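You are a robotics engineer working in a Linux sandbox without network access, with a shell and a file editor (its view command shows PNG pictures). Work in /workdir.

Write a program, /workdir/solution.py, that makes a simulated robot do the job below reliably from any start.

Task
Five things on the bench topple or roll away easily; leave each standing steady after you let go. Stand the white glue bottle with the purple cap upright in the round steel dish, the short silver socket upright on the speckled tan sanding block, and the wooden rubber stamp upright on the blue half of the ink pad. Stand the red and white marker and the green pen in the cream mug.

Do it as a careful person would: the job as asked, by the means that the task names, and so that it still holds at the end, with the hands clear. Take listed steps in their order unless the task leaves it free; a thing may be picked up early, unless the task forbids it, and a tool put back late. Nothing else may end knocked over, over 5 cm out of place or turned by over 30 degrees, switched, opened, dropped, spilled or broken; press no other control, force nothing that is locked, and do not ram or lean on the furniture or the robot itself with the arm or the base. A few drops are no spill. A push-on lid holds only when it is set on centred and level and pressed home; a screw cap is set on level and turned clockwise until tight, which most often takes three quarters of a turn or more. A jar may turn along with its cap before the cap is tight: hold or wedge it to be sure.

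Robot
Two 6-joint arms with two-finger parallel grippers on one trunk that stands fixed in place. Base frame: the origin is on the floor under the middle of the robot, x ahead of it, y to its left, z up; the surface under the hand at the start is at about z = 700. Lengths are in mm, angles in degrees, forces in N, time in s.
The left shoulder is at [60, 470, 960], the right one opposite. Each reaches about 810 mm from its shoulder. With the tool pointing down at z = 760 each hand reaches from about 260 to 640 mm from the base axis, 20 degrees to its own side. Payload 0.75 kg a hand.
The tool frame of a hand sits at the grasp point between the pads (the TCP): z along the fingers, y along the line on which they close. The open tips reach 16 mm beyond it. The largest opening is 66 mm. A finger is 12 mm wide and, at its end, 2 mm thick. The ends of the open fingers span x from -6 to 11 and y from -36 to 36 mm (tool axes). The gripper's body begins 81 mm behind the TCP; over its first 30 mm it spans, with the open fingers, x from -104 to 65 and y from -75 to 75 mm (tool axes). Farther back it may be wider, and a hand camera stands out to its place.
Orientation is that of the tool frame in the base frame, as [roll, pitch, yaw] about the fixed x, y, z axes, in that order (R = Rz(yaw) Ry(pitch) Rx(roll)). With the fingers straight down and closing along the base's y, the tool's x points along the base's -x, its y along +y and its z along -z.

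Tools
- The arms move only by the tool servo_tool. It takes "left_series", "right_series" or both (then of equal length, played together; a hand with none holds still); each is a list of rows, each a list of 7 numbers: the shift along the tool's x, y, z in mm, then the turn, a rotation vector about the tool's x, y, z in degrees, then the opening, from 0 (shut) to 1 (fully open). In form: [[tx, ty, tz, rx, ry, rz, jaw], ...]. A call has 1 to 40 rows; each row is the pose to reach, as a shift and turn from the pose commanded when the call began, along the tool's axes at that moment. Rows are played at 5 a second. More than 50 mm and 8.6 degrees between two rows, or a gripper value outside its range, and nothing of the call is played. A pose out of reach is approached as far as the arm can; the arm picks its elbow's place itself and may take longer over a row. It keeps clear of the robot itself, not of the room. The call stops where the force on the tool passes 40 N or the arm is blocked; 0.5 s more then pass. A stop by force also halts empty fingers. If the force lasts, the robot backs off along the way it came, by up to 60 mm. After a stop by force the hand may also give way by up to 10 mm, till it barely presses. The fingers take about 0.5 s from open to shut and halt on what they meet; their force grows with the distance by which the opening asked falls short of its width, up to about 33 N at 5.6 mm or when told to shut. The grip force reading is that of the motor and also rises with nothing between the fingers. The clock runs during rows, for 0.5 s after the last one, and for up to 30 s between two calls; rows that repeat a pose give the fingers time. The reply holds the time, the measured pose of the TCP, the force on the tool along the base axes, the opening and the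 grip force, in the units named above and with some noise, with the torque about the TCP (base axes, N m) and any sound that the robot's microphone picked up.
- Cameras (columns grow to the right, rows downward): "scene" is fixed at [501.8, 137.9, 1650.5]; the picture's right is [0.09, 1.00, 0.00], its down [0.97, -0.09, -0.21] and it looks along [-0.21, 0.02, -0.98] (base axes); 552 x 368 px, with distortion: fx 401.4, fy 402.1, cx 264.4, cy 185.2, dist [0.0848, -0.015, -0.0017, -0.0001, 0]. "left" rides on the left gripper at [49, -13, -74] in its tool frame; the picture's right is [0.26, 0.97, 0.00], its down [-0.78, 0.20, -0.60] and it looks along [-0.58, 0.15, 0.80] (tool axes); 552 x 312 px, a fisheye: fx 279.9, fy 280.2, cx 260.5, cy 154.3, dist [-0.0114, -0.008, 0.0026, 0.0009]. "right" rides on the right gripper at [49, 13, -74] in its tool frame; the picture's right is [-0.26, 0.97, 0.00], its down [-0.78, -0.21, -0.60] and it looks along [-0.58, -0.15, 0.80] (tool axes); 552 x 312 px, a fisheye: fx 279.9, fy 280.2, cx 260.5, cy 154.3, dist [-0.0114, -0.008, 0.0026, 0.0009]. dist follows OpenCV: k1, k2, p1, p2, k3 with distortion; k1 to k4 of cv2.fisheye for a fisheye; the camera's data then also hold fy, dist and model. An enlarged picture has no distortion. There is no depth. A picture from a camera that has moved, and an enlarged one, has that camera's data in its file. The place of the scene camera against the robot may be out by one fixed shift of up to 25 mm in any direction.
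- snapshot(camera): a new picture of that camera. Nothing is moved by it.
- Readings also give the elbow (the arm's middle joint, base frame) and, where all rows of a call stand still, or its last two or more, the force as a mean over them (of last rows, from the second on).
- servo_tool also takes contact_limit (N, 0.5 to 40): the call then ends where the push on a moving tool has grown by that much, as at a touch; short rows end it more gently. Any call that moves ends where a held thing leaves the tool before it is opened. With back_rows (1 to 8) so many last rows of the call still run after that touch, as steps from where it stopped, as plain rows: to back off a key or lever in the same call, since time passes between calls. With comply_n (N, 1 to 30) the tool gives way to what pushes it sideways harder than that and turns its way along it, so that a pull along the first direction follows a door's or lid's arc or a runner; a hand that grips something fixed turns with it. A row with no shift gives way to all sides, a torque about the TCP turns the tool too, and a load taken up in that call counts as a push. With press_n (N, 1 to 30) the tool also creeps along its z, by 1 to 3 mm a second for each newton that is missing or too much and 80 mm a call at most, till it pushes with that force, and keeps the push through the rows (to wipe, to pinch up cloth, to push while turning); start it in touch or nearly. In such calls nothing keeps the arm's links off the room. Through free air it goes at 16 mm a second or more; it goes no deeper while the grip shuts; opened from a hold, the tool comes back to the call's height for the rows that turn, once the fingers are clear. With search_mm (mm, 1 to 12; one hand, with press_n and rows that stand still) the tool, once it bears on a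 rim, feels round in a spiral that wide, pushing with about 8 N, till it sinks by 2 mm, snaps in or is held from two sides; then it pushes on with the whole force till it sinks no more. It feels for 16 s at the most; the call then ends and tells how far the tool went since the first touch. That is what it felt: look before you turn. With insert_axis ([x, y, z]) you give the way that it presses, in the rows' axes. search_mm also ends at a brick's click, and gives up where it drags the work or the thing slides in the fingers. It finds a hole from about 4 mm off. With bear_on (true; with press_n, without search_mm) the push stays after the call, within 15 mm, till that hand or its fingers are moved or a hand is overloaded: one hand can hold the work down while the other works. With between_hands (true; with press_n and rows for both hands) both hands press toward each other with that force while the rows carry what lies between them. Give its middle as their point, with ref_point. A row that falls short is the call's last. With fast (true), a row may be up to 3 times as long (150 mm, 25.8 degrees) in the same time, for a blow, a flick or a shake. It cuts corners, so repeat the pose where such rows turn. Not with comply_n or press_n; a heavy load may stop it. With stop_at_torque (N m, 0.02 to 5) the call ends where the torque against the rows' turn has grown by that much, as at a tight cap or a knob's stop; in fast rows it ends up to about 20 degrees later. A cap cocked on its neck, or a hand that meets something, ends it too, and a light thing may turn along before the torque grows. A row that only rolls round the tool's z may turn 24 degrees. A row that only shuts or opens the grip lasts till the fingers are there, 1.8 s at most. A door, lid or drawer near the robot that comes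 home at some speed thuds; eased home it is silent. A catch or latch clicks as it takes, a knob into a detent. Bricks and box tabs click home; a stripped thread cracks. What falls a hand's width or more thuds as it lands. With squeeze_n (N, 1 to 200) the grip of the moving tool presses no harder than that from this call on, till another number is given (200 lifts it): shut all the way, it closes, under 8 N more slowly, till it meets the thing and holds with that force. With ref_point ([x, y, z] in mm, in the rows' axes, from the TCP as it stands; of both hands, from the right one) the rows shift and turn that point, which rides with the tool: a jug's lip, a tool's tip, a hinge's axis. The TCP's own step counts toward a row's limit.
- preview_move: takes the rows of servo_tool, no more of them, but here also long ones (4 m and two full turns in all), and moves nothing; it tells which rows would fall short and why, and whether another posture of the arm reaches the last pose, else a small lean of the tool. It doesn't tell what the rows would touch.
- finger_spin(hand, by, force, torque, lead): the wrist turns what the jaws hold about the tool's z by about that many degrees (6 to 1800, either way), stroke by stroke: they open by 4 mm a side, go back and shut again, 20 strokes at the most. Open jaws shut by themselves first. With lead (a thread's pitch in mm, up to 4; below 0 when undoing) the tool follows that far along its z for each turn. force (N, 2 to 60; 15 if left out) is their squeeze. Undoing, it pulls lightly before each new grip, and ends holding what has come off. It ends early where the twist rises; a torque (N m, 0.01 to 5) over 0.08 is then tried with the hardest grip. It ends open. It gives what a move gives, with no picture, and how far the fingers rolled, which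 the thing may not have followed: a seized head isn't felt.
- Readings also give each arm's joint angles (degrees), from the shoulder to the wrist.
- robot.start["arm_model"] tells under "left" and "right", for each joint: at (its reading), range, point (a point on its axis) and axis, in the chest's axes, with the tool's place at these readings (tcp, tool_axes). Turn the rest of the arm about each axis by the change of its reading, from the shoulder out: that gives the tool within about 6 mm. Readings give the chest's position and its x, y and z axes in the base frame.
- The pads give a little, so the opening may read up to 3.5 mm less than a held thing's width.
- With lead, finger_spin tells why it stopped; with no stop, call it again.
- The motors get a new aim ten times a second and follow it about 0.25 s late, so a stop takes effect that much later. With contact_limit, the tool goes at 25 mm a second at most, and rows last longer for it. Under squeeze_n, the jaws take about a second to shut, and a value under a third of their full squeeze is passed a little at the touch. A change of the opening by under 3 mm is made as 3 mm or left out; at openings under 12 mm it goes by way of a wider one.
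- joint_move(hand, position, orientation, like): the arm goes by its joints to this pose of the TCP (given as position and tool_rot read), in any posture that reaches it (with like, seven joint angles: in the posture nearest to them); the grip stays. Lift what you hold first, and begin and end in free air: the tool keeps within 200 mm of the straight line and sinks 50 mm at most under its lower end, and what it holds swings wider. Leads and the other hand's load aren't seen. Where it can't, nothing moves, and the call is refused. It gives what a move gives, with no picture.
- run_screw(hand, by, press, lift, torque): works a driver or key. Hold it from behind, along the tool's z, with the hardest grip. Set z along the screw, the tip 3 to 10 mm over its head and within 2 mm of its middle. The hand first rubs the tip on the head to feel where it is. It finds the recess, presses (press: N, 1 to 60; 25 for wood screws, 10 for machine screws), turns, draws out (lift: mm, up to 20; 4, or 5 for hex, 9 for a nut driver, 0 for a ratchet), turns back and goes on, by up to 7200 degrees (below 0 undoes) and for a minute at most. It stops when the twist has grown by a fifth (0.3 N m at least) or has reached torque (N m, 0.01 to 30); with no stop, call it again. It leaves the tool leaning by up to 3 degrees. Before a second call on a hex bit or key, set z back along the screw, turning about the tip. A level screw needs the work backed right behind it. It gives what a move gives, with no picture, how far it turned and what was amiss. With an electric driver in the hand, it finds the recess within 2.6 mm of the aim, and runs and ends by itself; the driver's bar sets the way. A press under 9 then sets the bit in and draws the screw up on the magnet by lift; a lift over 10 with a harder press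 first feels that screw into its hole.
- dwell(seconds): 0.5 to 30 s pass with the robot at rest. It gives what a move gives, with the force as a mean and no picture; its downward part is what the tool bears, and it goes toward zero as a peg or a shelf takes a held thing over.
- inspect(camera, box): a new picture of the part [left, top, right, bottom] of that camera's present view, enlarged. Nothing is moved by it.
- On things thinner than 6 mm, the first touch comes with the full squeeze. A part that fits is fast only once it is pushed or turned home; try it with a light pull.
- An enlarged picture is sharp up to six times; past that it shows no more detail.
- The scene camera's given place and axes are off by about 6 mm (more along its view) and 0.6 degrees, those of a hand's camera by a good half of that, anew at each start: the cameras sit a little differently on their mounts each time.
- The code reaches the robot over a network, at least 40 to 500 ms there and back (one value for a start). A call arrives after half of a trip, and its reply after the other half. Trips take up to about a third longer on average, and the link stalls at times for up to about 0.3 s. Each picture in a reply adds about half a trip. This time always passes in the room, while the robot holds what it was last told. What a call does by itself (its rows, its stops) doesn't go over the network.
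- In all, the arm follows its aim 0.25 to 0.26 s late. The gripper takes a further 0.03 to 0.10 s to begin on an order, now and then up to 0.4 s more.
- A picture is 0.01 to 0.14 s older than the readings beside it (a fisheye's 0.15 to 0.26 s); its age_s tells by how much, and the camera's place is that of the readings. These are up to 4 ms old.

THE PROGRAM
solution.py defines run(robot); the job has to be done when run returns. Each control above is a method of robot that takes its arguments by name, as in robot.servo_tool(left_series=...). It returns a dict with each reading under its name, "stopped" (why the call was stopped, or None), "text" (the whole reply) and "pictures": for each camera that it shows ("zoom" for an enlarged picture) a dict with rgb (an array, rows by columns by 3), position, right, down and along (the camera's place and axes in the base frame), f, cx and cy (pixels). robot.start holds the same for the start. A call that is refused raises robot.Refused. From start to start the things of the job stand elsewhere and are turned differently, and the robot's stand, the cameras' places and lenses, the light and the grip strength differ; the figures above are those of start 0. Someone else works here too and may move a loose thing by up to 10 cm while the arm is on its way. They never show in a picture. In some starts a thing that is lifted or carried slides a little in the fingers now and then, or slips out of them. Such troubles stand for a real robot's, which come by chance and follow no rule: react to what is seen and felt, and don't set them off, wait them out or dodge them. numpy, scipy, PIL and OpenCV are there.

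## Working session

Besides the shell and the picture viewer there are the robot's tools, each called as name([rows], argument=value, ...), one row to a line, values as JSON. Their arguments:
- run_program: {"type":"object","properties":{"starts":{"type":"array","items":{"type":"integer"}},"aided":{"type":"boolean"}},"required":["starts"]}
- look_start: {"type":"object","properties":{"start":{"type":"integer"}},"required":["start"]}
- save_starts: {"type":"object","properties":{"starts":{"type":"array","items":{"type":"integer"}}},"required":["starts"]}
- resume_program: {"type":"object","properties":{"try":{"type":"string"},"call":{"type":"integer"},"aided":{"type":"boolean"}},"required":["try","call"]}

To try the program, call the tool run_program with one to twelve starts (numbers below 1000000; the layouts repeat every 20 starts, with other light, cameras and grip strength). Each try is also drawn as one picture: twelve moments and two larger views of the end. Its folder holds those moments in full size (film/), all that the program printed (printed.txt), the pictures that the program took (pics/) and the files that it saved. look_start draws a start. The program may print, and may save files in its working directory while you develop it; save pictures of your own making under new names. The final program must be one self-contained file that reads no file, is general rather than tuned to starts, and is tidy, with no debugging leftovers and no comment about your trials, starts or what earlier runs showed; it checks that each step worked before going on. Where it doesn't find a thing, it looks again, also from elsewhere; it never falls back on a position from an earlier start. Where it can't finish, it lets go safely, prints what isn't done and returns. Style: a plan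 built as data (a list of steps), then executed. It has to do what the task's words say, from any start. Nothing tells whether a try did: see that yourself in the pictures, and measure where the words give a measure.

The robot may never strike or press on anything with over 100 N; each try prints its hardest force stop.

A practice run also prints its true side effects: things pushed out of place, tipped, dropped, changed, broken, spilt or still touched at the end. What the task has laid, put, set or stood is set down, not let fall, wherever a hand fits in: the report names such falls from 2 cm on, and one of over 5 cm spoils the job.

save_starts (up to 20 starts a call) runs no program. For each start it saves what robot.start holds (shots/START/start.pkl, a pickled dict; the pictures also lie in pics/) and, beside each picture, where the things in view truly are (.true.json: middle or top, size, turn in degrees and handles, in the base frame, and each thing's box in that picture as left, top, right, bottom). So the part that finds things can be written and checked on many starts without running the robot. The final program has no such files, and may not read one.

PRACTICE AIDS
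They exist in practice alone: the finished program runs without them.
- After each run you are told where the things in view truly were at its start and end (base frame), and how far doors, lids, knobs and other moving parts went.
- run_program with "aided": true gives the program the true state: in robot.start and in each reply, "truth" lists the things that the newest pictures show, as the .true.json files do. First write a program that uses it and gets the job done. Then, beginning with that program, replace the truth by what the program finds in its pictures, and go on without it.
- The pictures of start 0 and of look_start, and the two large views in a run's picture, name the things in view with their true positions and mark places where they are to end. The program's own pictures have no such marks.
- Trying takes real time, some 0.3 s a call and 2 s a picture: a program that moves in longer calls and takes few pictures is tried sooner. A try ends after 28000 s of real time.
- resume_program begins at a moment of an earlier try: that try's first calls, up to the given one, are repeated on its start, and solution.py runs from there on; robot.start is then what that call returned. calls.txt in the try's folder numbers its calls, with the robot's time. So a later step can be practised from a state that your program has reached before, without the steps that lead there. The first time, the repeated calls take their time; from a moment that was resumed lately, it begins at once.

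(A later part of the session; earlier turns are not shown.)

```bash
cd /workdir && cat src/f_bench.py
```

```text
# ------------------------------------------------------------------------------------- bench

PLATFORM = brick((0, 182), (-625, 625), (790, 835), 14.0)
SURE, FAINT = 0.5, 0.25     # the scores of a fit that proves a thing, and that speaks against it
MUG_INSIDE, MUG_RIM = 36.0, 95.0


def middle_of(name, pose):
    return carried(pose, np.array([[0, 0, KINDS[name].cloud[:, 2].max() / 2]]))[0]


def on_map(view, image):
    return view.from_above(image, BenchMap.LOW, BenchMap.SIZE, BENCH)


def patches(mask, least):
    """The connected parts of a mask that have more than some area, the largest first."""
    solid = cv2.morphologyEx(mask, cv2.MORPH_OPEN, np.ones((7, 7)))
    count, labels, stats, _ = cv2.connectedComponentsWithStats(solid)
    areas = stats[:, cv2.CC_STAT_AREA]
    return [np.uint8(labels == k) for k in sorted(range(1, count), key=lambda k: -areas[k]) if areas[k] > least]


def lid_of(view, pad):
    """Points on the ink pad's open lid, which lies to the side where its thin dark rim shows."""
    lines = cv2.dilate(cv2.morphologyEx(view.shade("dark"), cv2.MORPH_TOPHAT, np.ones((15, 15))), np.ones((5, 5)))
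    rim = np.vstack([grid(spaced(-52, 52, 4), [105], [12]), grid((-52, 52), spaced(45, 105, 4), [12])])
    side = max((pad, pad @ turn(z=180)), key=lambda pose: cv2.remap(
        lines, np.float32([view.project(carried(pose, rim))]), None, cv2.INTER_NEAREST).mean())
    return carried(side, brick((-54, 54), (37, 107), (6, 12)))


class Bench:
    """What is known of the bench: its grain, where the things are, and what else is in the way."""

    def __init__(self, robot, arms):
        self.robot, self.arms = robot, arms
        self.eye = camera_pose(robot.start["pictures"]["scene"])
        self.map = BenchMap()
        self.poses, self.false_alarms = {}, {}
        self.clutter, self.room = np.zeros((0, 3)), np.zeros(BenchMap.SIZE)
        self.leeway = 0                 # how far a hand that has no other way may nudge the mug
        self.top = self.beyond = None   # masks on the map: the bench top, and what is seen to lie off it
        self.first_view, self.first_poses = None, {}

    def scene_view(self, about=None):
        """An enlarged view from the scene camera of all the bench, or of the part about a point."""
        plain = view_of(self.robot.start["pictures"]["scene"], self.eye)
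        size = np.array(plain.rgb.shape[1::-1])
        tile = (size * 0.36).astype(int)
        if about is None:
            corners = grid((0, 0.5, 1), (0, 0.5, 1), [0])[:, :2] * (size - tile)
            corners = [c for c in corners
                       if plain.on_level(c + grid((0, 1), (0, 1), [0])[:, :2] * tile, BENCH)[:, 0].max() > 200]
        else:
            corners = [np.clip(plain.project(about) - tile / 2, 0, size - tile)]
        boxes = [np.r_[corner, corner + tile].astype(int).tolist() for corner in corners]
        view = stitched([self.robot.inspect(camera="scene", box=box)["pictures"]["zoom"] for box in boxes], self.eye)
        view.paint(view.open, PLATFORM - (20, 0, 0), 0)
        for arm in self.arms:
            arm.cover(view)
        return view

    def survey(self):
        """With the arms at rest, find every thing anew, and map the bench round them."""
        view = self.scene_view()
        if self.first_view is None:
            self.outline(view)
            for name in KINDS:
                self.locate(view, name)
            self.scale(view)
        self.outline(view)
        for name in KINDS:
            self.locate(view, name)
        if self.first_view is None:
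            self.first_view, self.first_poses = view, dict(self.poses)
        self.locate_toppled(view)
        self.take_stock(view)

    def bare(self, view, names, margin):
        """The open pixels of a view that some things, each with a margin, don't cover."""
        mask = view.open.copy()
        for name in names:
            for _, points in KINDS[name].parts:
                view.paint(mask, carried(self.poses[name], points), 0, margin)
        return mask

    def outline(self, view):
        """Note how far the bench top reaches."""
        grey = np.uint8(blur(view.shade("cream"), 3.0) < 0.6) & view.open
        view.paint(grey, PLATFORM, 0, 8.0)
        seen = np.uint8(BenchMap.grain(view, grey, BenchMap.LOW, BenchMap.SIZE)[1])
        plain = sum(patches(seen, 9000) or [np.ones_like(seen)])
        self.top = cv2.fillConvexPoly(np.zeros_like(seen), cv2.convexHull(cv2.findNonZero(plain)), 1)
        self.beyond = on_map(view, cv2.erode(view.open, np.ones((41, 41)))) > cv2.dilate(self.top, np.ones((61, 61)))

    def scale(self, view):
        """Raise or lower the scene camera till the dish and the ink pad come out at their sizes."""
        def moved(pose, lift):
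            return shift(*(pose[:2, 3] - self.eye[:2, 3]) * lift / (self.eye[2, 3] - BENCH)) @ pose

        lifts, scores = np.arange(-42.0, 43, 6), []
        for lift in lifts:
            view.pose = shift(z=lift) @ self.eye
            scores.append(sum(refit(view, view.open, KINDS[name], moved(self.poses[name], lift)).score
                              for name in ("dish", "pad") if name in self.poses))
        lift = np.average(lifts, weights=np.exp((np.array(scores) - np.max(scores)) / 0.03))
        self.poses = {name: moved(pose, lift) for name, pose in self.poses.items()}
        self.eye = view.pose = shift(z=lift) @ self.eye

    def take_stock(self, view):
        """Note the free room on the bench top, and take whatever else is on it for an obstacle."""
        free = self.top & sum(patches(self.map.add(view, self.bare(view, self.poses, 6.0)), 1500))
        bare = self.bare(view, self.poses, 22.0)    # clear of the things' shadows too
        self.room = cv2.distanceTransform(free, cv2.DIST_L2, 5)
        stuff = self.top & on_map(view, bare) & (1 - cv2.dilate(free, np.ones((11, 11))))
        thick = cv2.distanceTransform(stuff, cv2.DIST_L2, 5)[::6, ::6]
        spots = np.argwhere(thick > 3)
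        lid = lid_of(view, self.poses["pad"]) if "pad" in self.poses else np.zeros((1, 3))
        clutter = [lid, np.c_[BenchMap.LOW + 6 * spots, BENCH + np.minimum(4 * thick[tuple(spots.T)], 35)]]
        white = np.uint8(on_map(view, view.shade("white") * bare) > 0.4) & self.top & (1 - free)
        for patch in patches(cv2.morphologyEx(white, cv2.MORPH_CLOSE, np.ones((15, 15))), 1200):
            nearest = min(BenchMap.LOW + np.argwhere(patch)[::5] - self.eye[:2, 3], key=np.linalg.norm)
            foot = self.eye[:2, 3] + nearest * (1 + 35 / max(np.linalg.norm(nearest), 1))
            if np.linalg.norm(foot - lid.mean(0)[:2]) > 105:    # no glare on the lid, so a tall spray bottle
                clutter.append(lathed((52, 0), (52, 275), (1, 275)) + (*foot, BENCH))
        self.clutter = np.vstack(clutter)

    def usable(self, view, name):
        """The pixels of a view where neither the robot nor another thing may hide this thing."""
        mask = self.bare(view, self.poses.keys() - {name, "dish", "pad", dict(PLAN).get(name)}, 1.5)
        if dict(PLAN).get(name) == "mug" and "mug" in self.poses:
            wall = np.zeros_like(mask)
            view.paint(wall, carried(self.poses["mug"], KINDS["mug"].parts[0][1]), 1)
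            view.paint(wall, carried(self.poses["mug"], circle(MUG_INSIDE, MUG_RIM, 24)), 0)
            mask &= 1 - wall
        return mask

    def seated(self, view, name, pose):
        """A pose seen as if on the bench, raised along the line of sight onto what lies under it."""
        kind = KINDS[name]
        key = carried(pose, kind.parts[0][1]).mean(0)

        def raised(height):
            return shift(*view.on_level(view.project(key), key[2] + height) - key) @ pose

        if not kind.stands and "mug" in self.poses:
            mouth = np.zeros_like(view.open)
            view.paint(mouth, carried(self.poses["mug"], circle(MUG_INSIDE + 3, MUG_RIM, 24)), 1)
            if refit(view, mouth & view.open, kind, pose).score > FAINT:     # it hides the mug, so it lies across it
                return raised(MUG_RIM)
        for support in self.poses.keys() & ({"dish", "block", "pad"} if kind.grips else ()):
            seat = raised(KINDS[support].seat)
            outline = cv2.convexHull(np.float32(carried(self.poses[support], KINDS[support].cloud)[:, :2]))
            if cv2.pointPolygonTest(outline, middle_of(name, seat)[:2], False) > 0:
                return seat
        return pose

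    def credit(self, view, usable, name, fit):
        """How far a fit is to be trusted: less if it is partly hidden or doesn't stand free, and not at
        all if it lies off the bench, or on something that was there while the thing was elsewhere."""
        kind, middle = KINDS[name], middle_of(name, fit.pose)
        if self.beyond[tuple(np.clip(middle[:2] - BenchMap.LOW, 0, BenchMap.SIZE - 1).astype(int))]:
            return 0.0
        if (name in self.first_poses and np.linalg.norm(middle - middle_of(name, self.first_poses[name])) > 45
                and refit(self.first_view, self.first_view.open, kind, fit.pose).score > 0.75 * fit.score):
            return 0.0
        if name == "socket":
            corner = view.on_level(view.project(middle), BENCH)[:2] - 40
            plain = BenchMap.grain(view, usable, corner, (81, 81))[1][tuple(np.int32(circle(26, 0, 40) + 40).T[:2])]
            return fit.shown * (0.8 if fit.pose[2, 3] > BENCH + 20 else 0.45 + 0.35 * plain.mean())
        return min(1, 0.55 + fit.shown / 2) * (1 - 1.5 * spill(view, usable, kind, fit.pose) if kind.grips else 1)

    def spot(self, view, usable, name):
        """The best fit of a thing anywhere in a view: on the bench, on another thing or in the mug."""
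        kind = KINDS[name]
        fits = [refit(view, usable, kind, self.seated(view, name, fit.pose)) for fit in search(view, usable, kind)]
        fits = [Sighting(fit.pose, fit.score * self.credit(view, usable, name, fit), fit.shown)
                for fit in fits if fit.score > FAINT]
        if not kind.stands and "mug" in self.poses:
            fit = best_of(best_near(view, usable, kind, pose, 1.2) for pose in stances(name, self.poses["mug"]))
            fits.append(Sighting(fit.pose, 1.7 * fit.score, fit.shown))     # the mug shades and crowds it
        return best_of(fits)

    def locate(self, view, name):
        """Renew a thing's pose from a view. One that isn't where it was, and isn't found, is forgotten."""
        usable, near = self.usable(view, name), NOTHING
        if name in self.poses:
            near = refit(view, usable, KINDS[name], self.poses[name])
            if near.score > 0.62 and np.linalg.norm(twist(self.poses[name], near.pose)[:3]) < 8:
                self.poses[name] = near.pose
                return
        far = self.spot(view, usable, name)
        if far.score > max(near.score + 0.03, 0.45):
            self.poses[name] = far.pose
        elif near.score > FAINT + 0.1:
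            self.poses[name] = near.pose
        elif near.shown > 0.4 and not self.is_done(name, "mug"):    # seen end on, a pen shows next to nothing
            self.poses.pop(name, None)

    def locate_toppled(self, view):
        """Unless the socket is plainly seen, look for it on its side where the bench has changed."""
        kind, usable = KINDS["socket"], self.bare(view, self.poses.keys() - {"socket", "block", "pad"}, 3.0)
        if "socket" in self.poses and refit(view, usable, kind, self.poses["socket"]).score > 0.7:
            return
        now, before = (np.log(blur(each.rgb.astype(np.float32), 1.2) + 20) for each in (view, self.first_view))
        change = view.from_above(np.abs(now - before).max(2) * usable, BenchMap.LOW, BenchMap.SIZE, BENCH + 12)
        poses = [self.seated(view, "socket", shift(*BenchMap.LOW + top, BENCH) @ kind.lying[0])
                 for top in summits(blur(change * self.top, 4.0), 25, 0.16, count=40)]
        fit = best_of(toppled(view, usable, pose) for pose in poses)
        if fit.score > 0.6:
            self.poses["socket"] = fit.pose

    def verdict(self, view, name):
        """Whether a view shows a thing where it is believed to be; None if it can't tell."""
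        kind, pose = KINDS[name], self.poses[name]
        if kind.rings and pose[2, 2] < 0.9:
            return True     # from the side it only mirrors the bench, so the grip will have to tell
        points = carried(pose, kind.parts[0][1])
        slant = (view.pose[2, 3] - points[:, 2].mean()) / np.linalg.norm(points.mean(0) - view.pose[:3, 3])
        if view.depth(points).min() < 30 or slant < (0.45 if kind.rings else 0.15):
            return None
        fit = refit(view, self.usable(view, name), kind, pose)
        if fit.shown < (0.35 if kind.grips else 0.09):
            return None
        score = fit.score / min(1, 2 * fit.shown)
        away = np.linalg.norm(middle_of(name, fit.pose) - middle_of(name, pose))
        if name == "socket" and score < SURE and view.depth(points).mean() < 135:
            return None     # in the hand's shadow it takes on the grey of the bench
        if score < FAINT or (score > SURE and away > (9 if fit.shown > 0.7 else 12)):
            return False
        if fit.shown > 0.8 and score > 0.65 and view.depth(points).mean() < 300:
            self.poses[name] = fit.pose
        return True if score > SURE and (fit.shown > 0.35 or away < 5) else None

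    def trace(self, view, name, least):
        """Take a thing to be where a view shows it best, if that is close by; give how far it has moved."""
        fit = self.spot(view, self.usable(view, name), name)
        away = np.linalg.norm(middle_of(name, fit.pose) - middle_of(name, self.poses[name]))
        if fit.score < least or away > 140:
            return None
        self.poses[name] = fit.pose
        return away

    def glance(self, arm, name):
        """Look from a hand, and from above if need be; tell whether a thing is still in its place."""
        view = arm.look(self.map)
        here = view and self.verdict(view, name)
        if here:
            return True
        middle = middle_of(name, self.poses[name])
        above = self.scene_view(middle)
        from_above = self.verdict(above, name)
        if from_above or np.linalg.norm(self.false_alarms.get(name, 0) - middle) < 5:
            return True
        gone = here is False or from_above is False
        for each in filter(None, (above, view)):
            away = self.trace(each, name, SURE if gone else 0.65)
            if away is not None:
                return away < 9
        if gone:
            self.false_alarms[name] = middle
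            del self.poses[name]
        return not gone

    def review(self, point, but):
        """Look from above at the other things about a point; tell whether none is seen to have moved."""
        view = self.scene_view(point)
        doubtful = [name for name in self.poses
                    if name != but and not self.is_done(name, "mug") and self.verdict(view, name) is False]
        return max([self.trace(view, name, SURE) or 0 for name in doubtful], default=0) < 12

    def obstacles(self, arm, without=()):
        """A tree of points on all that an arm has to keep off, but for some things."""
        parked = brick((0, 125), np.array([150, 420]) * -arm.sign, (1055, 1300), 25.0)
        slim = 1 - self.leeway / MUG_INSIDE * (1 - UP)
        clouds = [carried(pose, KINDS[name].cloud * (slim if name == "mug" else 1))
                  for name, pose in self.poses.items() if name not in without]
        robot = carried(arm.base(arm.error), np.vstack([PLATFORM, parked]))
        return cKDTree(np.vstack(clouds + [robot, self.clutter]))

    def is_done(self, name, where):
        """Whether a thing was last seen standing wholly on its place."""
        if name not in self.poses or where not in self.poses:
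            return False
        pose = np.linalg.inv(self.poses[where]) @ self.poses[name]
        if where == "mug":
            return abs(pose[2, 2]) > 0.5 and np.linalg.norm(middle_of(name, pose)[:2]) < MUG_INSIDE
        cloud = KINDS[name].cloud
        foot = np.abs(carried(pose, cloud[cloud[:, 2] < 1])[:, :2])
        inside = {"dish": np.hypot(*foot.T) < 62, "block": foot < (55, 31), "pad": foot < (50, 31)}[where].all()
        return inside and pose[2, 2] > 0.99 and abs(pose[2, 3] - KINDS[where].seat) < 7


def stances(name, mug):
    """Poses of a pen that stands in the mug on one end or the other: leaning on the rim, or upright."""
    radius, length = KINDS[name].width / 2, KINDS[name].cloud[:, 2].max()
    reach, floor = MUG_INSIDE - radius - 1, KINDS["mug"].seat
    feet = grid(*[range(-24, 25, 8)] * 2, [floor]) if name == "marker" else ()     # its ends are flat
    poses = [shift(*foot) for foot in feet if np.hypot(*foot[:2]) < reach]
    for x, y in reach * np.array([(-1, 0), (-0.6, 0.8), (-0.6, -0.8), (-0.35, 0)]):
        lean = np.degrees([np.arctan2(-y, reach - x), np.arctan2(np.hypot(reach - x, y), MUG_RIM - floor)])
        leaning = shift(x, y, floor + radius / 2) @ turn(z=lean[0]) @ turn(y=lean[1])
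        poses += [turn(z=angle) @ leaning for angle in range(0, 360, 15)]
    return [shift(*mug[:3, 3]) @ pose @ end for pose in poses for end in (np.eye(4), shift(z=length) @ turn(x=180))]
```

```bash
cd /workdir && cat src/g_plan.py
```

```text
# ---------------------------------------------------------------------------------- planning

APPROACH = 90.0     # the hand comes in, and leaves, straight along its fingers over this length
FINGER_BALLS = 12


@dataclass
class Move:
    """A way for one arm to take a thing to a new pose."""

    arm: Arm
    hold: np.ndarray    # the thing's pose in the tool frame
    opening: float      # the gap of the fingers as they come in
    goal: np.ndarray    # the pose in which the thing is let go
    cost: float
    way: np.ndarray = None      # the tool's poses, if the thing isn't carried but tipped up on the bench


def grasps(name, pose):
    """Tool poses that take a thing as it rests now, with the gap to come in by and a cost for each."""
    kind, found = KINDS[name], []
    upright, level = pose[2, 2] > 0.9, carried(pose, kind.cloud)[:, 2].min()
    for rank, height in enumerate(kind.grips):
        grip = carried(pose, np.array([[0, 0, height]]))[0]
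        if upright:
            floor = level + kind.lowest_tip
            choices = grid(range(0, 360, 15), (-20, -8, 4, 14, 24, 34, 44, 54, 64), [0])
        else:
            floor = level + (3.0 if kind.stands else 0.0)
            along = np.degrees(np.arctan2(pose[1, 2], pose[0, 2]))
            choices = grid((along, along + 180), np.arange(-30, 61, 7.5), (0, -10, 10, -20, 20))
        for yaw, tilt, roll in choices:
            opening = kind.width + (24 if upright or kind.stands else 20 if roll == 0 else 13)
            R = turn(z=yaw) @ turn(x=roll) @ turn(y=-tilt) @ DOWN
            ends = grid((-4.9, 4.9), (-opening / 2 - 2, opening / 2 + 2), [0])
            depth = min(13.0 if upright else 9.0, (grip[2] - floor + carried(R, ends)[:, 2].min()) / -R[2, 2])
            if depth > 0.3:
                cost = 0.25 * rank + (roll / 18) ** 2 + 0.5 * ramp(-depth, -5, 0)
                cost += ((tilt - 8) / (80 if tilt > 8 else 25)) ** 2 if upright else (tilt / 70) ** 2
                found.append((shift(*grip) @ R @ shift(*(depth * UP - FINGERTIP)), opening, cost))
    return [np.array(column) for column in zip(*found)]


def goals_on(where, place):
    """Poses in which a thing may be let go on its place, and a cost for each."""
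    seat = place @ shift(z=KINDS[where].seat)
    if where == "pad":
        choices = grid((0, -10, 10), [0], (0, -8, 8, 172, 180, 188))
        costs = np.abs(choices[:, 0]) / 20 + 0.3 * (choices[:, 2] % 180 > 0)
    else:
        choices = grid(*([(0, -15, 15, -30, 30), (0, -7, 7)] if where == "block" else [[0], [0]]), range(0, 360, 15))
        costs = (choices[:, 0] / 20) ** 2 + np.abs(choices[:, 1]) / 12
    return np.array([seat @ shift(x, y) @ turn(z=angle) for x, y, angle in choices]), costs


def goals_in_mug(bench, name, by_top):
    """Poses of a pen that stands in the mug, clear of its wall and the other pen, and a cost for each."""
    kind, mug = KINDS[name], bench.poses["mug"]
    length, radius = kind.cloud[:, 2].max(), kind.width / 2
    choices = grid(range(0, 360, 15), (10, 18), range(17))
    offsets = np.vstack([np.zeros(3), circle(11, 0, 4), circle(20, 0, 12)])
    end = np.eye(4) if by_top else shift(z=length) @ turn(y=180)
    poses = np.array([shift(*mug[:3, 3] + offsets[int(k)]) @ turn(z=yaw) @ shift(z=KINDS["mug"].seat + 44)
                      @ turn(x=lean) @ shift(z=-42 / np.cos(np.radians(lean))) for yaw, lean, k in choices])
    axis = carried(poses, np.outer(np.linspace(0, 90, 10), UP))
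    room = MUG_INSIDE - radius - np.linalg.norm(axis[..., :2] - mug[:2, 3], axis=-1).max(1)
    for other, pose in bench.poses.items():
        if other != name and bench.is_done(other, "mug"):
            tree = cKDTree(carried(pose, KINDS[other].cloud))
            swept = np.concatenate([axis + lift * UP for lift in range(0, 100, 12)], 1)
            room = np.minimum(room, tree.query(swept)[0].min(1) - radius)
    good = room > min(4.0, room.max() - 2)
    return poses[good] @ end, ramp(-room[good], -14, 0) * 2


def hover_height(where):
    """How far over its goal a thing is brought before it is lowered."""
    return {"dish": 60.0, "mug": 112.0}.get(where, 36.0)


def posture_cost(arm, poses):
    """A cost for reaching tool poses; infinite beyond the joints' limits."""
    q = arm.joints_for(poses)
    room = joint_room(q)
    cost = 1.5 * ramp(-room, -16, 0) ** 2 + 0.3 * (q[..., 3] / 90) ** 2 + 0.15 * (q[..., 5] / 120) ** 2
    return np.where(room > 0, cost + ramp(-q[..., 2], -STRETCHED - 6, -STRETCHED + 16), np.inf)


def slant_cost(poses):
    """A cost for tool poses whose fingers don't point down."""
    slant = np.degrees(np.arccos(np.clip(-poses[..., 2, 2], -1, 1)))
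    return np.where(slant < 76, (slant / 55) ** 2, np.inf)


def clearance(arm, obstacles, q, gap, load=None):
    """The room that hand, forearm and load (points in the tool frame) have at each of some postures."""
    centres, radii = arm.balls(q, gap)
    room = np.minimum(obstacles.query(centres, distance_upper_bound=100)[0], 100) - radii
    over_bench = centres[..., FINGER_BALLS:, 2] - radii[FINGER_BALLS:] - BENCH
    room = np.minimum(room.min(-1), over_bench.min(-1))
    if load is not None:
        points = carried(arm.true_pose(q, arm.error), load)
        near = np.minimum(obstacles.query(points, distance_upper_bound=50)[0], points[..., 2] - BENCH)
        room = np.minimum(room, near.min(-1))
    return room


def room_cost(arm, obstacles, poses, gap, lift):
    """A cost for the tight spots at tool poses, and on the ways that back off from them or lift them."""
    ways = [poses @ shift(z=-back) for back in np.linspace(0, APPROACH, 5)]
    ways += [shift(z=share * lift) @ poses for share in (0.33, 0.67, 1)]
    q = arm.joints_for(np.array(ways))
    room = clearance(arm, obstacles, q, gap).min(0)
    return np.where((room > 3) & (joint_room(q).min(0) > -2), 3 * ramp(-room, -24, 0) ** 2, np.inf)


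def release_gap(name):
    return KINDS[name].width + (22 if KINDS[name].stands else 13)


def best_goal(bench, arm, name, where, holds, costs, goals=None):
    """Among ways to hold a thing, each with its cost, the best one and its goal: (cost, index, goal)."""
    obstacles, kind = bench.obstacles(arm, [name] + [where] * (where in ("block", "pad"))), KINDS[name]
    tcp_height = np.linalg.inv(holds)[:, 2, 3]
    by_top = tcp_height > kind.cloud[:, 2].max() / 2
    best = (np.inf, None, None)
    for top in np.unique(by_top):
        chosen = np.flatnonzero((by_top == top) & np.isfinite(costs))
        if goals is not None:
            poses, extra = goals, np.zeros(len(goals))
        elif where == "mug":
            poses, extra = goals_in_mug(bench, name, top)
        else:
            poses, extra = goals_on(where, bench.poses[where])
        tools = poses @ np.linalg.inv(holds[chosen])[:, None]
        total = costs[chosen, None] + extra + posture_cost(arm, tools) + slant_cost(tools)
        if where == "mug":
            total += 1.5 * (tools[..., 2, 0] < 0)   # so held, the hand's camera would look past the mug
        order = np.argsort(total, axis=None)[:np.isfinite(total).sum()]
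        for batch in np.array_split(order[:3000], 15):
            i, j = np.unravel_index(batch, total.shape)
            if len(batch) == 0 or total[i[0], j[0]] > best[0]:
                break
            full = total[i, j] + room_cost(arm, obstacles, tools[i, j], release_gap(name), hover_height(where))
            k = full.argmin()
            best = min(best, (full[k], chosen[i[k]], poses[j[k]]), key=lambda choice: choice[0])
    return best


def best_move(bench, name, pose, where, goals=None):
    """The best way for either arm to take a thing from a pose to its place, or to one of some goals."""
    tools, openings, costs = grasps(name, pose)
    moves = []
    for arm in bench.arms:
        total = costs + posture_cost(arm, tools)
        obstacles = bench.obstacles(arm, [name])
        for opening in np.unique(openings):
            some = np.isfinite(total) & (openings == opening)
            if some.any():
                total[some] += room_cost(arm, obstacles, tools[some], opening, 60.0)
        holds = np.linalg.inv(tools) @ pose
        cost, k, goal = best_goal(bench, arm, name, where, holds, total, goals)
        if np.isfinite(cost):
            moves.append(Move(arm, holds[k], openings[k], goal, cost))
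    return min(moves, key=lambda move: move.cost, default=None)


def free_spots(bench, name, near):
    """For each of some free spots of the bench, the nearest to a point first, frames turned all ways."""
    spots = BenchMap.LOW + 30 * np.argwhere(bench.room[::30, ::30] > (45 if KINDS[name].stands else 75))
    for other, pose in bench.poses.items():
        if other != name:
            spots = spots[cKDTree(carried(pose, KINDS[other].cloud)[:, :2]).query(spots)[0] > 55]
    return [np.array([shift(*spot, BENCH) @ turn(z=angle) for angle in range(0, 360, 30)])
            for spot in sorted(spots, key=lambda spot: np.linalg.norm(spot - near))[:20]]


def rest_of(name, pose):
    """The way of resting that is most like a pose."""
    return max(KINDS[name].rests, key=lambda rest: rest[2, :3] @ pose[2, :3])


def tipping_moves(bench, name):
    """Moves that draw a lying thing clear of the others, and tip it up about the edge of its foot.
    The hand may lag behind its turn, as its top pivots between the fingers."""
    kind, pose, parts = KINDS[name], bench.poses[name], np.linspace(0, 1, 19)
    edge, top = shift(y=-kind.lying[0][2, 3]), shift(z=kind.grips[0])
    arc = np.array([edge @ turn(x=-90 * part) @ np.linalg.inv(edge) for part in parts])
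    for arm in bench.arms:
        obstacles = bench.obstacles(arm, [name])
        for pull in range(0, 100, 15):
            things = pose @ shift(z=pull) @ arc
            if obstacles.query(carried(things[-1], kind.cloud))[0].min() > 20:
                break
        for tool, opening, cost in zip(*grasps(name, pose)):
            for lag in (0, 20, 40, 60, 90) if abs(tool[2, 1]) < 0.01 else ():
                pivots = np.array([turn(x=lag * part) for part in parts])
                way = np.array([tool, *things[1:] @ top @ pivots[1:] @ np.linalg.inv(pose @ top) @ tool])
                total = cost + lag / 60 + posture_cost(arm, way).max() + slant_cost(way[-1])
                if np.isfinite(total):
                    total += room_cost(arm, obstacles, way[[0, 1, 6, 12, 18]], opening, 0.0).max()
                    yield Move(arm, np.linalg.inv(tool) @ pose, opening, things[-1], total, way)


def relays(bench, name, where):
    """Moves that bring a thing to a free spot, upright or lying as it does, from which it can go on."""
    pose = bench.poses[name]
    for frames in free_spots(bench, name, (pose[:2, 3] + bench.poses[where][:2, 3]) / 6 + (200, 0)):
        lying = np.split(frames @ rest_of(name, pose), 6) if pose[2, 2] < 0.9 else []
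        for goals in [frames] * KINDS[name].stands + lying:
            first = best_move(bench, name, pose, None, goals)
            second = first and best_move(bench, name, first.goal, where)
            if second:
                yield replace(first, cost=first.cost + second.cost + 1.5)


def plan_move(bench, name, where):
    """A move that brings a thing to its place, or else (with None for the place) nearer to that."""
    pose, direct = bench.poses[name], None
    for bench.leeway in 0, 5, 10, 15:
        if pose[2, 2] < 0.9 and KINDS[name].load > 0.1:     # too heavy to be held level by its top
            moves = list(tipping_moves(bench, name))
        else:
            direct = best_move(bench, name, pose, where)
            moves = [direct] if direct and direct.cost < 6 else [direct, *islice(relays(bench, name, where), 8)]
        move = min(filter(None, moves), key=lambda move: move.cost, default=None)
        if move and move.cost < np.inf:
            return move, where if move is direct else None
    raise Setback("no arm has a clear way to do it")


def route(arm, obstacles, end):
    """Joint angles of a clear way from the hand's pose to another, in three legs: up, across and down."""
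    load = carried(arm.hold, KINDS[arm.held].cloud[::7]) if arm.held else None

    def rise(pose, lift):
        straight = arm.joints_for(line(pose, shift(z=lift) @ pose, 10.0))
        by_shoulder = straight[0] - np.outer(np.linspace(0, lift / 11, len(straight)), np.eye(6)[1])
        return straight if joint_room(straight).min() > -4 else by_shoulder

    def legs_from(pose):
        for lift in 0, 30, 60, 100, 150, 210:
            leg = rise(pose, lift)
            room = clearance(arm, obstacles, leg, arm.opening)
            if joint_room(leg).min() > -4 and room.min() > min(room[0] - 5, 0):
                yield lift + 40 * max(0, min(room[0] - 3, 12) - room.min()), leg

    best = (np.inf, None)
    downs = list(legs_from(end))
    for up_cost, up in legs_from(arm.pose):
        for down_cost, down in downs:
            across = np.linspace(up[-1], down[-1], int(np.abs(up[-1] - down[-1]).max() / 2.5) + 3)
            room = clearance(arm, obstacles, across, arm.opening, load).min()
            if room > 8:
                best = min(best, (up_cost + down_cost + 25 * max(0, 30 - room), (up, across, down[::-1])),
                           key=lambda choice: choice[0])
    if best[1] is None:
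        raise Setback("no clear way for the arm")
    return [leg for leg in best[1] if np.abs(leg[0] - leg[-1]).max() > 0.2]
```

```bash
cd /workdir && cat src/h_job.py; cat t98.py
```

```text
# --------------------------------------------------------------------------------------- job

def travel(bench, arm, end):
    for leg in route(arm, bench.obstacles(arm), end):
        arm.follow(leg, 28.0 if arm.held else 40.0)


def look_at(bench, arm, point):
    """A view of the bench about a point, from high over it and past the fingers; None if none can be had."""
    poses = np.array([shift(*point, BENCH) @ turn(z=yaw) @ turn(y=-tilt) @ DOWN @ shift(56, -15 * arm.sign, -275)
                      for yaw in range(0, 360, 30) for tilt in (-15, 0, 15, 30)])
    costs = posture_cost(arm, poses) + 5 * (1 + poses[:, 2, 2])
    for pose in poses[np.argsort(costs)[:min(np.isfinite(costs).sum(), 5)]]:
        try:
            travel(bench, arm, pose)
        except Setback:
            continue
        view = arm.look(bench.map)
        if view:
            return view
    return None


def seek(bench, name, where):
    """Look from the hands for a thing or its place, if the scene camera doesn't show them."""
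    def missing():
        return [each for each in (where, name) if each not in bench.poses]

    first = bench.poses.get(where, shift(400, 0))[:2, 3]
    known = cKDTree([first] + [pose[:2, 3] for pose in bench.poses.values()])
    points = BenchMap.LOW + np.argwhere(bench.top[140:500:150, 150::200]) * (150, 200) + (140, 150)
    points = sorted([first, *points[known.query(points)[0] < 220]], key=lambda point: np.linalg.norm(point - first))
    for arm in sorted(bench.arms, key=lambda arm: -arm.sign * first[1]):
        for point in points:
            view = missing() and arm.sign * point[1] >= 0 and look_at(bench, arm, point)
            for each in missing() if view else ():
                bench.locate(view, each)
        withdraw(bench, arm)
    if missing():
        raise Setback(f"can't find the {' or the '.join(missing())}")


def pick(bench, name, move):
    """Come up to a thing, looking on the way, and take it."""
    arm, kind = move.arm, KINDS[name]
    first = bench.poses[name]
    grasp = first @ np.linalg.inv(move.hold)

    def target(back):
        now = bench.poses[name]
        change = shift(*(now - first)[:3, 3]) if first[2, 2] > 0.9 else now @ np.linalg.inv(first)
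        return change @ grasp @ shift(z=-back)

    def check():
        if not bench.glance(arm, name):
            raise Setback(f"the {name} isn't where it was")

    if arm.last_seen is None and not look_at(bench, arm, (min(first[0, 3], 420), first[1, 3])):
        raise Setback("the hand's camera can't make out the bench")
    arm.set_fingers(move.opening, 30.0)
    travel(bench, arm, target(APPROACH))
    check()
    arm.settle(target(50.0), 4.0)
    check()
    if not bench.review(arm.pose[:3, 3], but=name):
        raise Setback("something else isn't where it was")
    arm.settle(target(22.0), 3.0)
    check()
    if kind.stands:
        arm.settle(target(0.0), 2.2)
        check()
    else:
        arm.settle(shift(z=7) @ target(0.0), 2.5)
        check()
        arm.touch_down(target(0.0), 5.0)
    arm.set_fingers(max(kind.width - 9, 0), 5.0)
    arm.set_fingers(0.0, 30.0)
    if not -6 < arm.gap - kind.width < 5:
        raise Setback(f"the fingers closed to {arm.gap:.0f} mm, not on the {name}")
    hold = np.linalg.inv(arm.pose) @ bench.poses.pop(name)
    grip = min(carried(hold, np.outer(kind.grips, UP)), key=np.linalg.norm)
    arm.held, arm.hold, arm.may_swing = name, shift(y=-grip[1]) @ hold, first[2, 2] < 0.9


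def lift_off(bench, arm):
    """Raise the held thing a little; tell whether it still sits in the fingers as it did."""
    before = arm.hold
    arm.glide(shift(z=14) @ arm.pose, free=False)
    arm.look(bench.map)
    bench.review(arm.pose[:3, 3], but=arm.held)
    return np.linalg.norm(middle_of(arm.held, arm.hold) - middle_of(arm.held, before)) < 7


def let_go(bench, arm, goal):
    """Open the fingers from a thing that has come down at about its goal, and draw back."""
    name = arm.held
    bench.poses[name], arm.held = shift(*(arm.pose @ arm.hold - goal)[:2, 3]) @ goal, None
    arm.opening = KINDS[name].width + 3
    arm.set_fingers(release_gap(name), 4.0)
    arm.glide(arm.pose @ shift(z=-APPROACH), free=False)


def tip_up(bench, arm, move):
    """Tip the held thing up on the bench, with a grip so light that it can pivot, and let go."""
    way = shift(z=-3) @ arm.pose @ np.linalg.inv(move.way[0]) @ move.way[1:]   # low, so that its foot stays put
    arm.squeeze, arm.hold = LIGHT_SQUEEZE, np.linalg.inv(move.way[-1]) @ move.goal
    try:
        arm.set_fingers(0.0, 30.0)
        arm.follow(arm.joints_for(way), 9.0, free=False)
        let_go(bench, arm, move.goal)
    finally:
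        arm.squeeze, arm.held = FULL_SQUEEZE, None


def put(bench, arm, where, goal):
    """Carry the held thing to a goal and let go of it there; False if that has to be planned anew."""
    start, hold = bench.poses[where] if where else np.eye(4), arm.hold

    def target(lift):
        change = (bench.poses[where] - start)[:3, 3] if where else np.zeros(3)
        return shift(*change + lift * UP) @ goal @ np.linalg.inv(arm.hold)

    def as_planned():
        in_place = bench.glance(arm, where) if where else arm.look(bench.map) or True
        return in_place and np.linalg.norm(twist(hold, arm.hold)[3:]) < 10

    hover = hover_height(where)
    travel(bench, arm, target(hover))
    if not (as_planned() and bench.review(arm.pose[:3, 3], but=where)):
        return False
    for lift in sorted({hover - 10, 26.0}, reverse=True):
        arm.settle(target(lift), 3.0)
        if not as_planned():
            arm.glide(shift(z=hover - lift) @ arm.pose)
            return False
    height = arm.touch_down(target(0.0), {"mug": 5.0, None: 35.0}.get(where, 9.0))
    if where and (where != "mug" if height is None else height > 23):
        arm.glide(target(hover))
        return False
    let_go(bench, arm, goal)
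    return True


def deliver(bench, arm, where, origin):
    """Bring the held thing to its place. Follow that if it has been moved, unless it holds another thing."""
    for _ in range(1 if any(bench.is_done(name, where) for name, place in PLAN if place == where) else 4):
        if where not in bench.poses:
            travel(bench, arm, shift(z=40) @ origin)
            bench.locate(bench.scene_view(), where)
        if where not in bench.poses:
            break
        goal = best_goal(bench, arm, arm.held, where, arm.hold[None], np.zeros(1))[2]
        if goal is None:
            break
        if put(bench, arm, where, goal):
            return
    raise Setback(f"the {where} or the {arm.held} isn't where it was")


def put_aside(bench, arm, origin):
    """Set the held thing down on a free spot near its origin: upright, or as it lay, or else as it hangs."""
    name, hanging = arm.held, DOWN @ arm.hold
    hanging = shift(*-middle_of(name, hanging)[:2], -carried(hanging, KINDS[name].cloud)[:, 2].min()) @ hanging
    for rest in KINDS[name].rests[0], rest_of(name, origin), hanging:
        for frames in free_spots(bench, name, middle_of(name, origin)[:2]):
            cost, _, goal = best_goal(bench, arm, name, None, arm.hold[None], np.zeros(1), frames @ rest)
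            try:
                if cost < 3:
                    put(bench, arm, None, goal)
            except Setback as setback:
                print(f"setting it aside: {setback}")
            if not arm.held:
                return


def withdraw(bench, arm):
    """Bring an arm back to its rest, out of the scene camera's view."""
    for _ in range(4):
        try:
            if arm.opening < arm.gap + 1 and not arm.held:
                arm.set_fingers(min(arm.gap + 20, FULL_GAP), 6.0)
            if clearance(arm, bench.obstacles(arm), arm.joints, arm.opening) < 10:
                arm.glide(arm.pose @ shift(z=-60), free=False)
            travel(bench, arm, arm.true_pose(inverse(arm.shoulder, arm.rest), arm.error))
            arm.go_to_rest()
            return
        except (Setback, arm.robot.Refused) as setback:
            print(f"withdrawing the {arm.side} arm: {setback}")


def attempt(bench, name, where, fussy):
    """One go at a step. Whatever happens, it ends with empty hands at rest."""
    if name not in bench.poses or where not in bench.poses:
        seek(bench, name, where)
        if bench.is_done(name, where):
            return
    if not fussy:
        bench.clutter = bench.clutter[bench.clutter[:, 2] > BENCH + 13]     # the fingers may brush flat things
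    move, where = plan_move(bench, name, where)
    arm, origin = move.arm, bench.poses[name]
    try:
        pick(bench, name, move)
        if move.way is not None:
            tip_up(bench, arm, move)
        elif not lift_off(bench, arm) and fussy and origin[2, 2] > 0.9:
            arm.touch_down(origin @ np.linalg.inv(arm.hold), 9.0)
            let_go(bench, arm, origin)
            raise Setback(f"the {name} slid in the fingers, and was set down again")
        elif where:
            deliver(bench, arm, where, origin @ np.linalg.inv(arm.hold))
        else:
            put(bench, arm, None, move.goal)
    finally:
        for _ in range(2):      # from its rest, an arm has more ways to put a thing down
            if arm.held:
                put_aside(bench, arm, origin)
            bench.poses.setdefault(name, origin)
            withdraw(bench, arm)
            if not arm.held:
                break
    if where == "mug":
        del bench.poses[name]   # it falls against the rim, and counts only once it is seen there


def run(robot):
    arms = [Arm(robot, side) for side in ("left", "right")]
    for arm in sorted(arms, key=lambda arm: -abs(arm.reading[1, 3])):
        arm.go_to_rest()
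    bench = Bench(robot, arms)
    tries = dict.fromkeys(PLAN, 0)
    while True:
        bench.survey()
        open_steps = [step for step in PLAN if not bench.is_done(*step)]
        step = min(open_steps, key=lambda step: tries[step] // 3, default=None)     # one that is stuck waits
        if step is None or tries[step] >= TRIES_PER_STEP or any(arm.held for arm in arms):
            break
        tries[step] += 1 if all(name in bench.poses for name in step) else 3
        try:
            attempt(bench, *step, fussy=tries[step] < 4)
        except (Setback, robot.Refused) as setback:
            print(f"{step[0]} to {step[1]}: {setback}")
    for name, where in open_steps:
        print(f"not done: the {name} isn't standing on or in the {where}")
    if not open_steps:
        print("done: all five things stand in their places")
exec(open('dev/rp.py').read())
import re
K=KINDS['socket']
def cands(B,view):
    usable=B.bare(view,B.poses.keys()-{'socket','block','pad'},3.0); out=[]
    now, before = (np.log(blur(each.rgb.astype(np.float32), 1.2) + 20) for each in (view, B.first_view))
    change = blur(view.from_above(np.abs(now - before).max(2) * usable, BenchMap.LOW, BenchMap.SIZE, BENCH + 12)*B.top,4.)
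    S=summits(change,25,0.12,60)
    for i,top in enumerate(S):
        t=toppled(view,usable,B.seated(view,'socket',shift(*BenchMap.LOW+top,BENCH)@K.lying[0]))
        if t.score>0.45: out.append((i,round(float(change[tuple(top)]),2),round(float(t.score),2),middle_of('socket',t.pose).round().astype(int).tolist(),round(yaw_of(t.pose))))
    return len(S),out
for run in sys.argv[1:]:
    B=first_bench(run); L=load(run)
    ns=[n for n,(c,k,o) in enumerate(L) if 'laid' in o] or ([87,len(L)-1] if run=='026_start79' else [int(l[1:l.index(']')]) for l in open(f'runs/{run}/trace.txt') if '] survey ' in l][1:])
    for n in ns:
        v=scene_at(L,n,B.eye); v.paint(v.open,PLATFORM-(20,0,0),0)
        for a in B.arms: a.last_seen=1; a.cover(v)
        B.outline(v)
        for name in KINDS: B.locate(v,name)
        t=time.time(); was=B.poses.get('socket'); B.locate_toppled(v); now=B.poses.get('socket'); t=time.time()-t
        lay=L[n][2].get('laid')
        print(run,n,'LYING' if now is not None and now[2,2]<.9 else 'none' if now is None else 'up',f'{t:.1f}s',cands(B,v),'' if lay is None else (middle_of('socket',lay).round(),round(yaw_of(lay))),flush=True)
```

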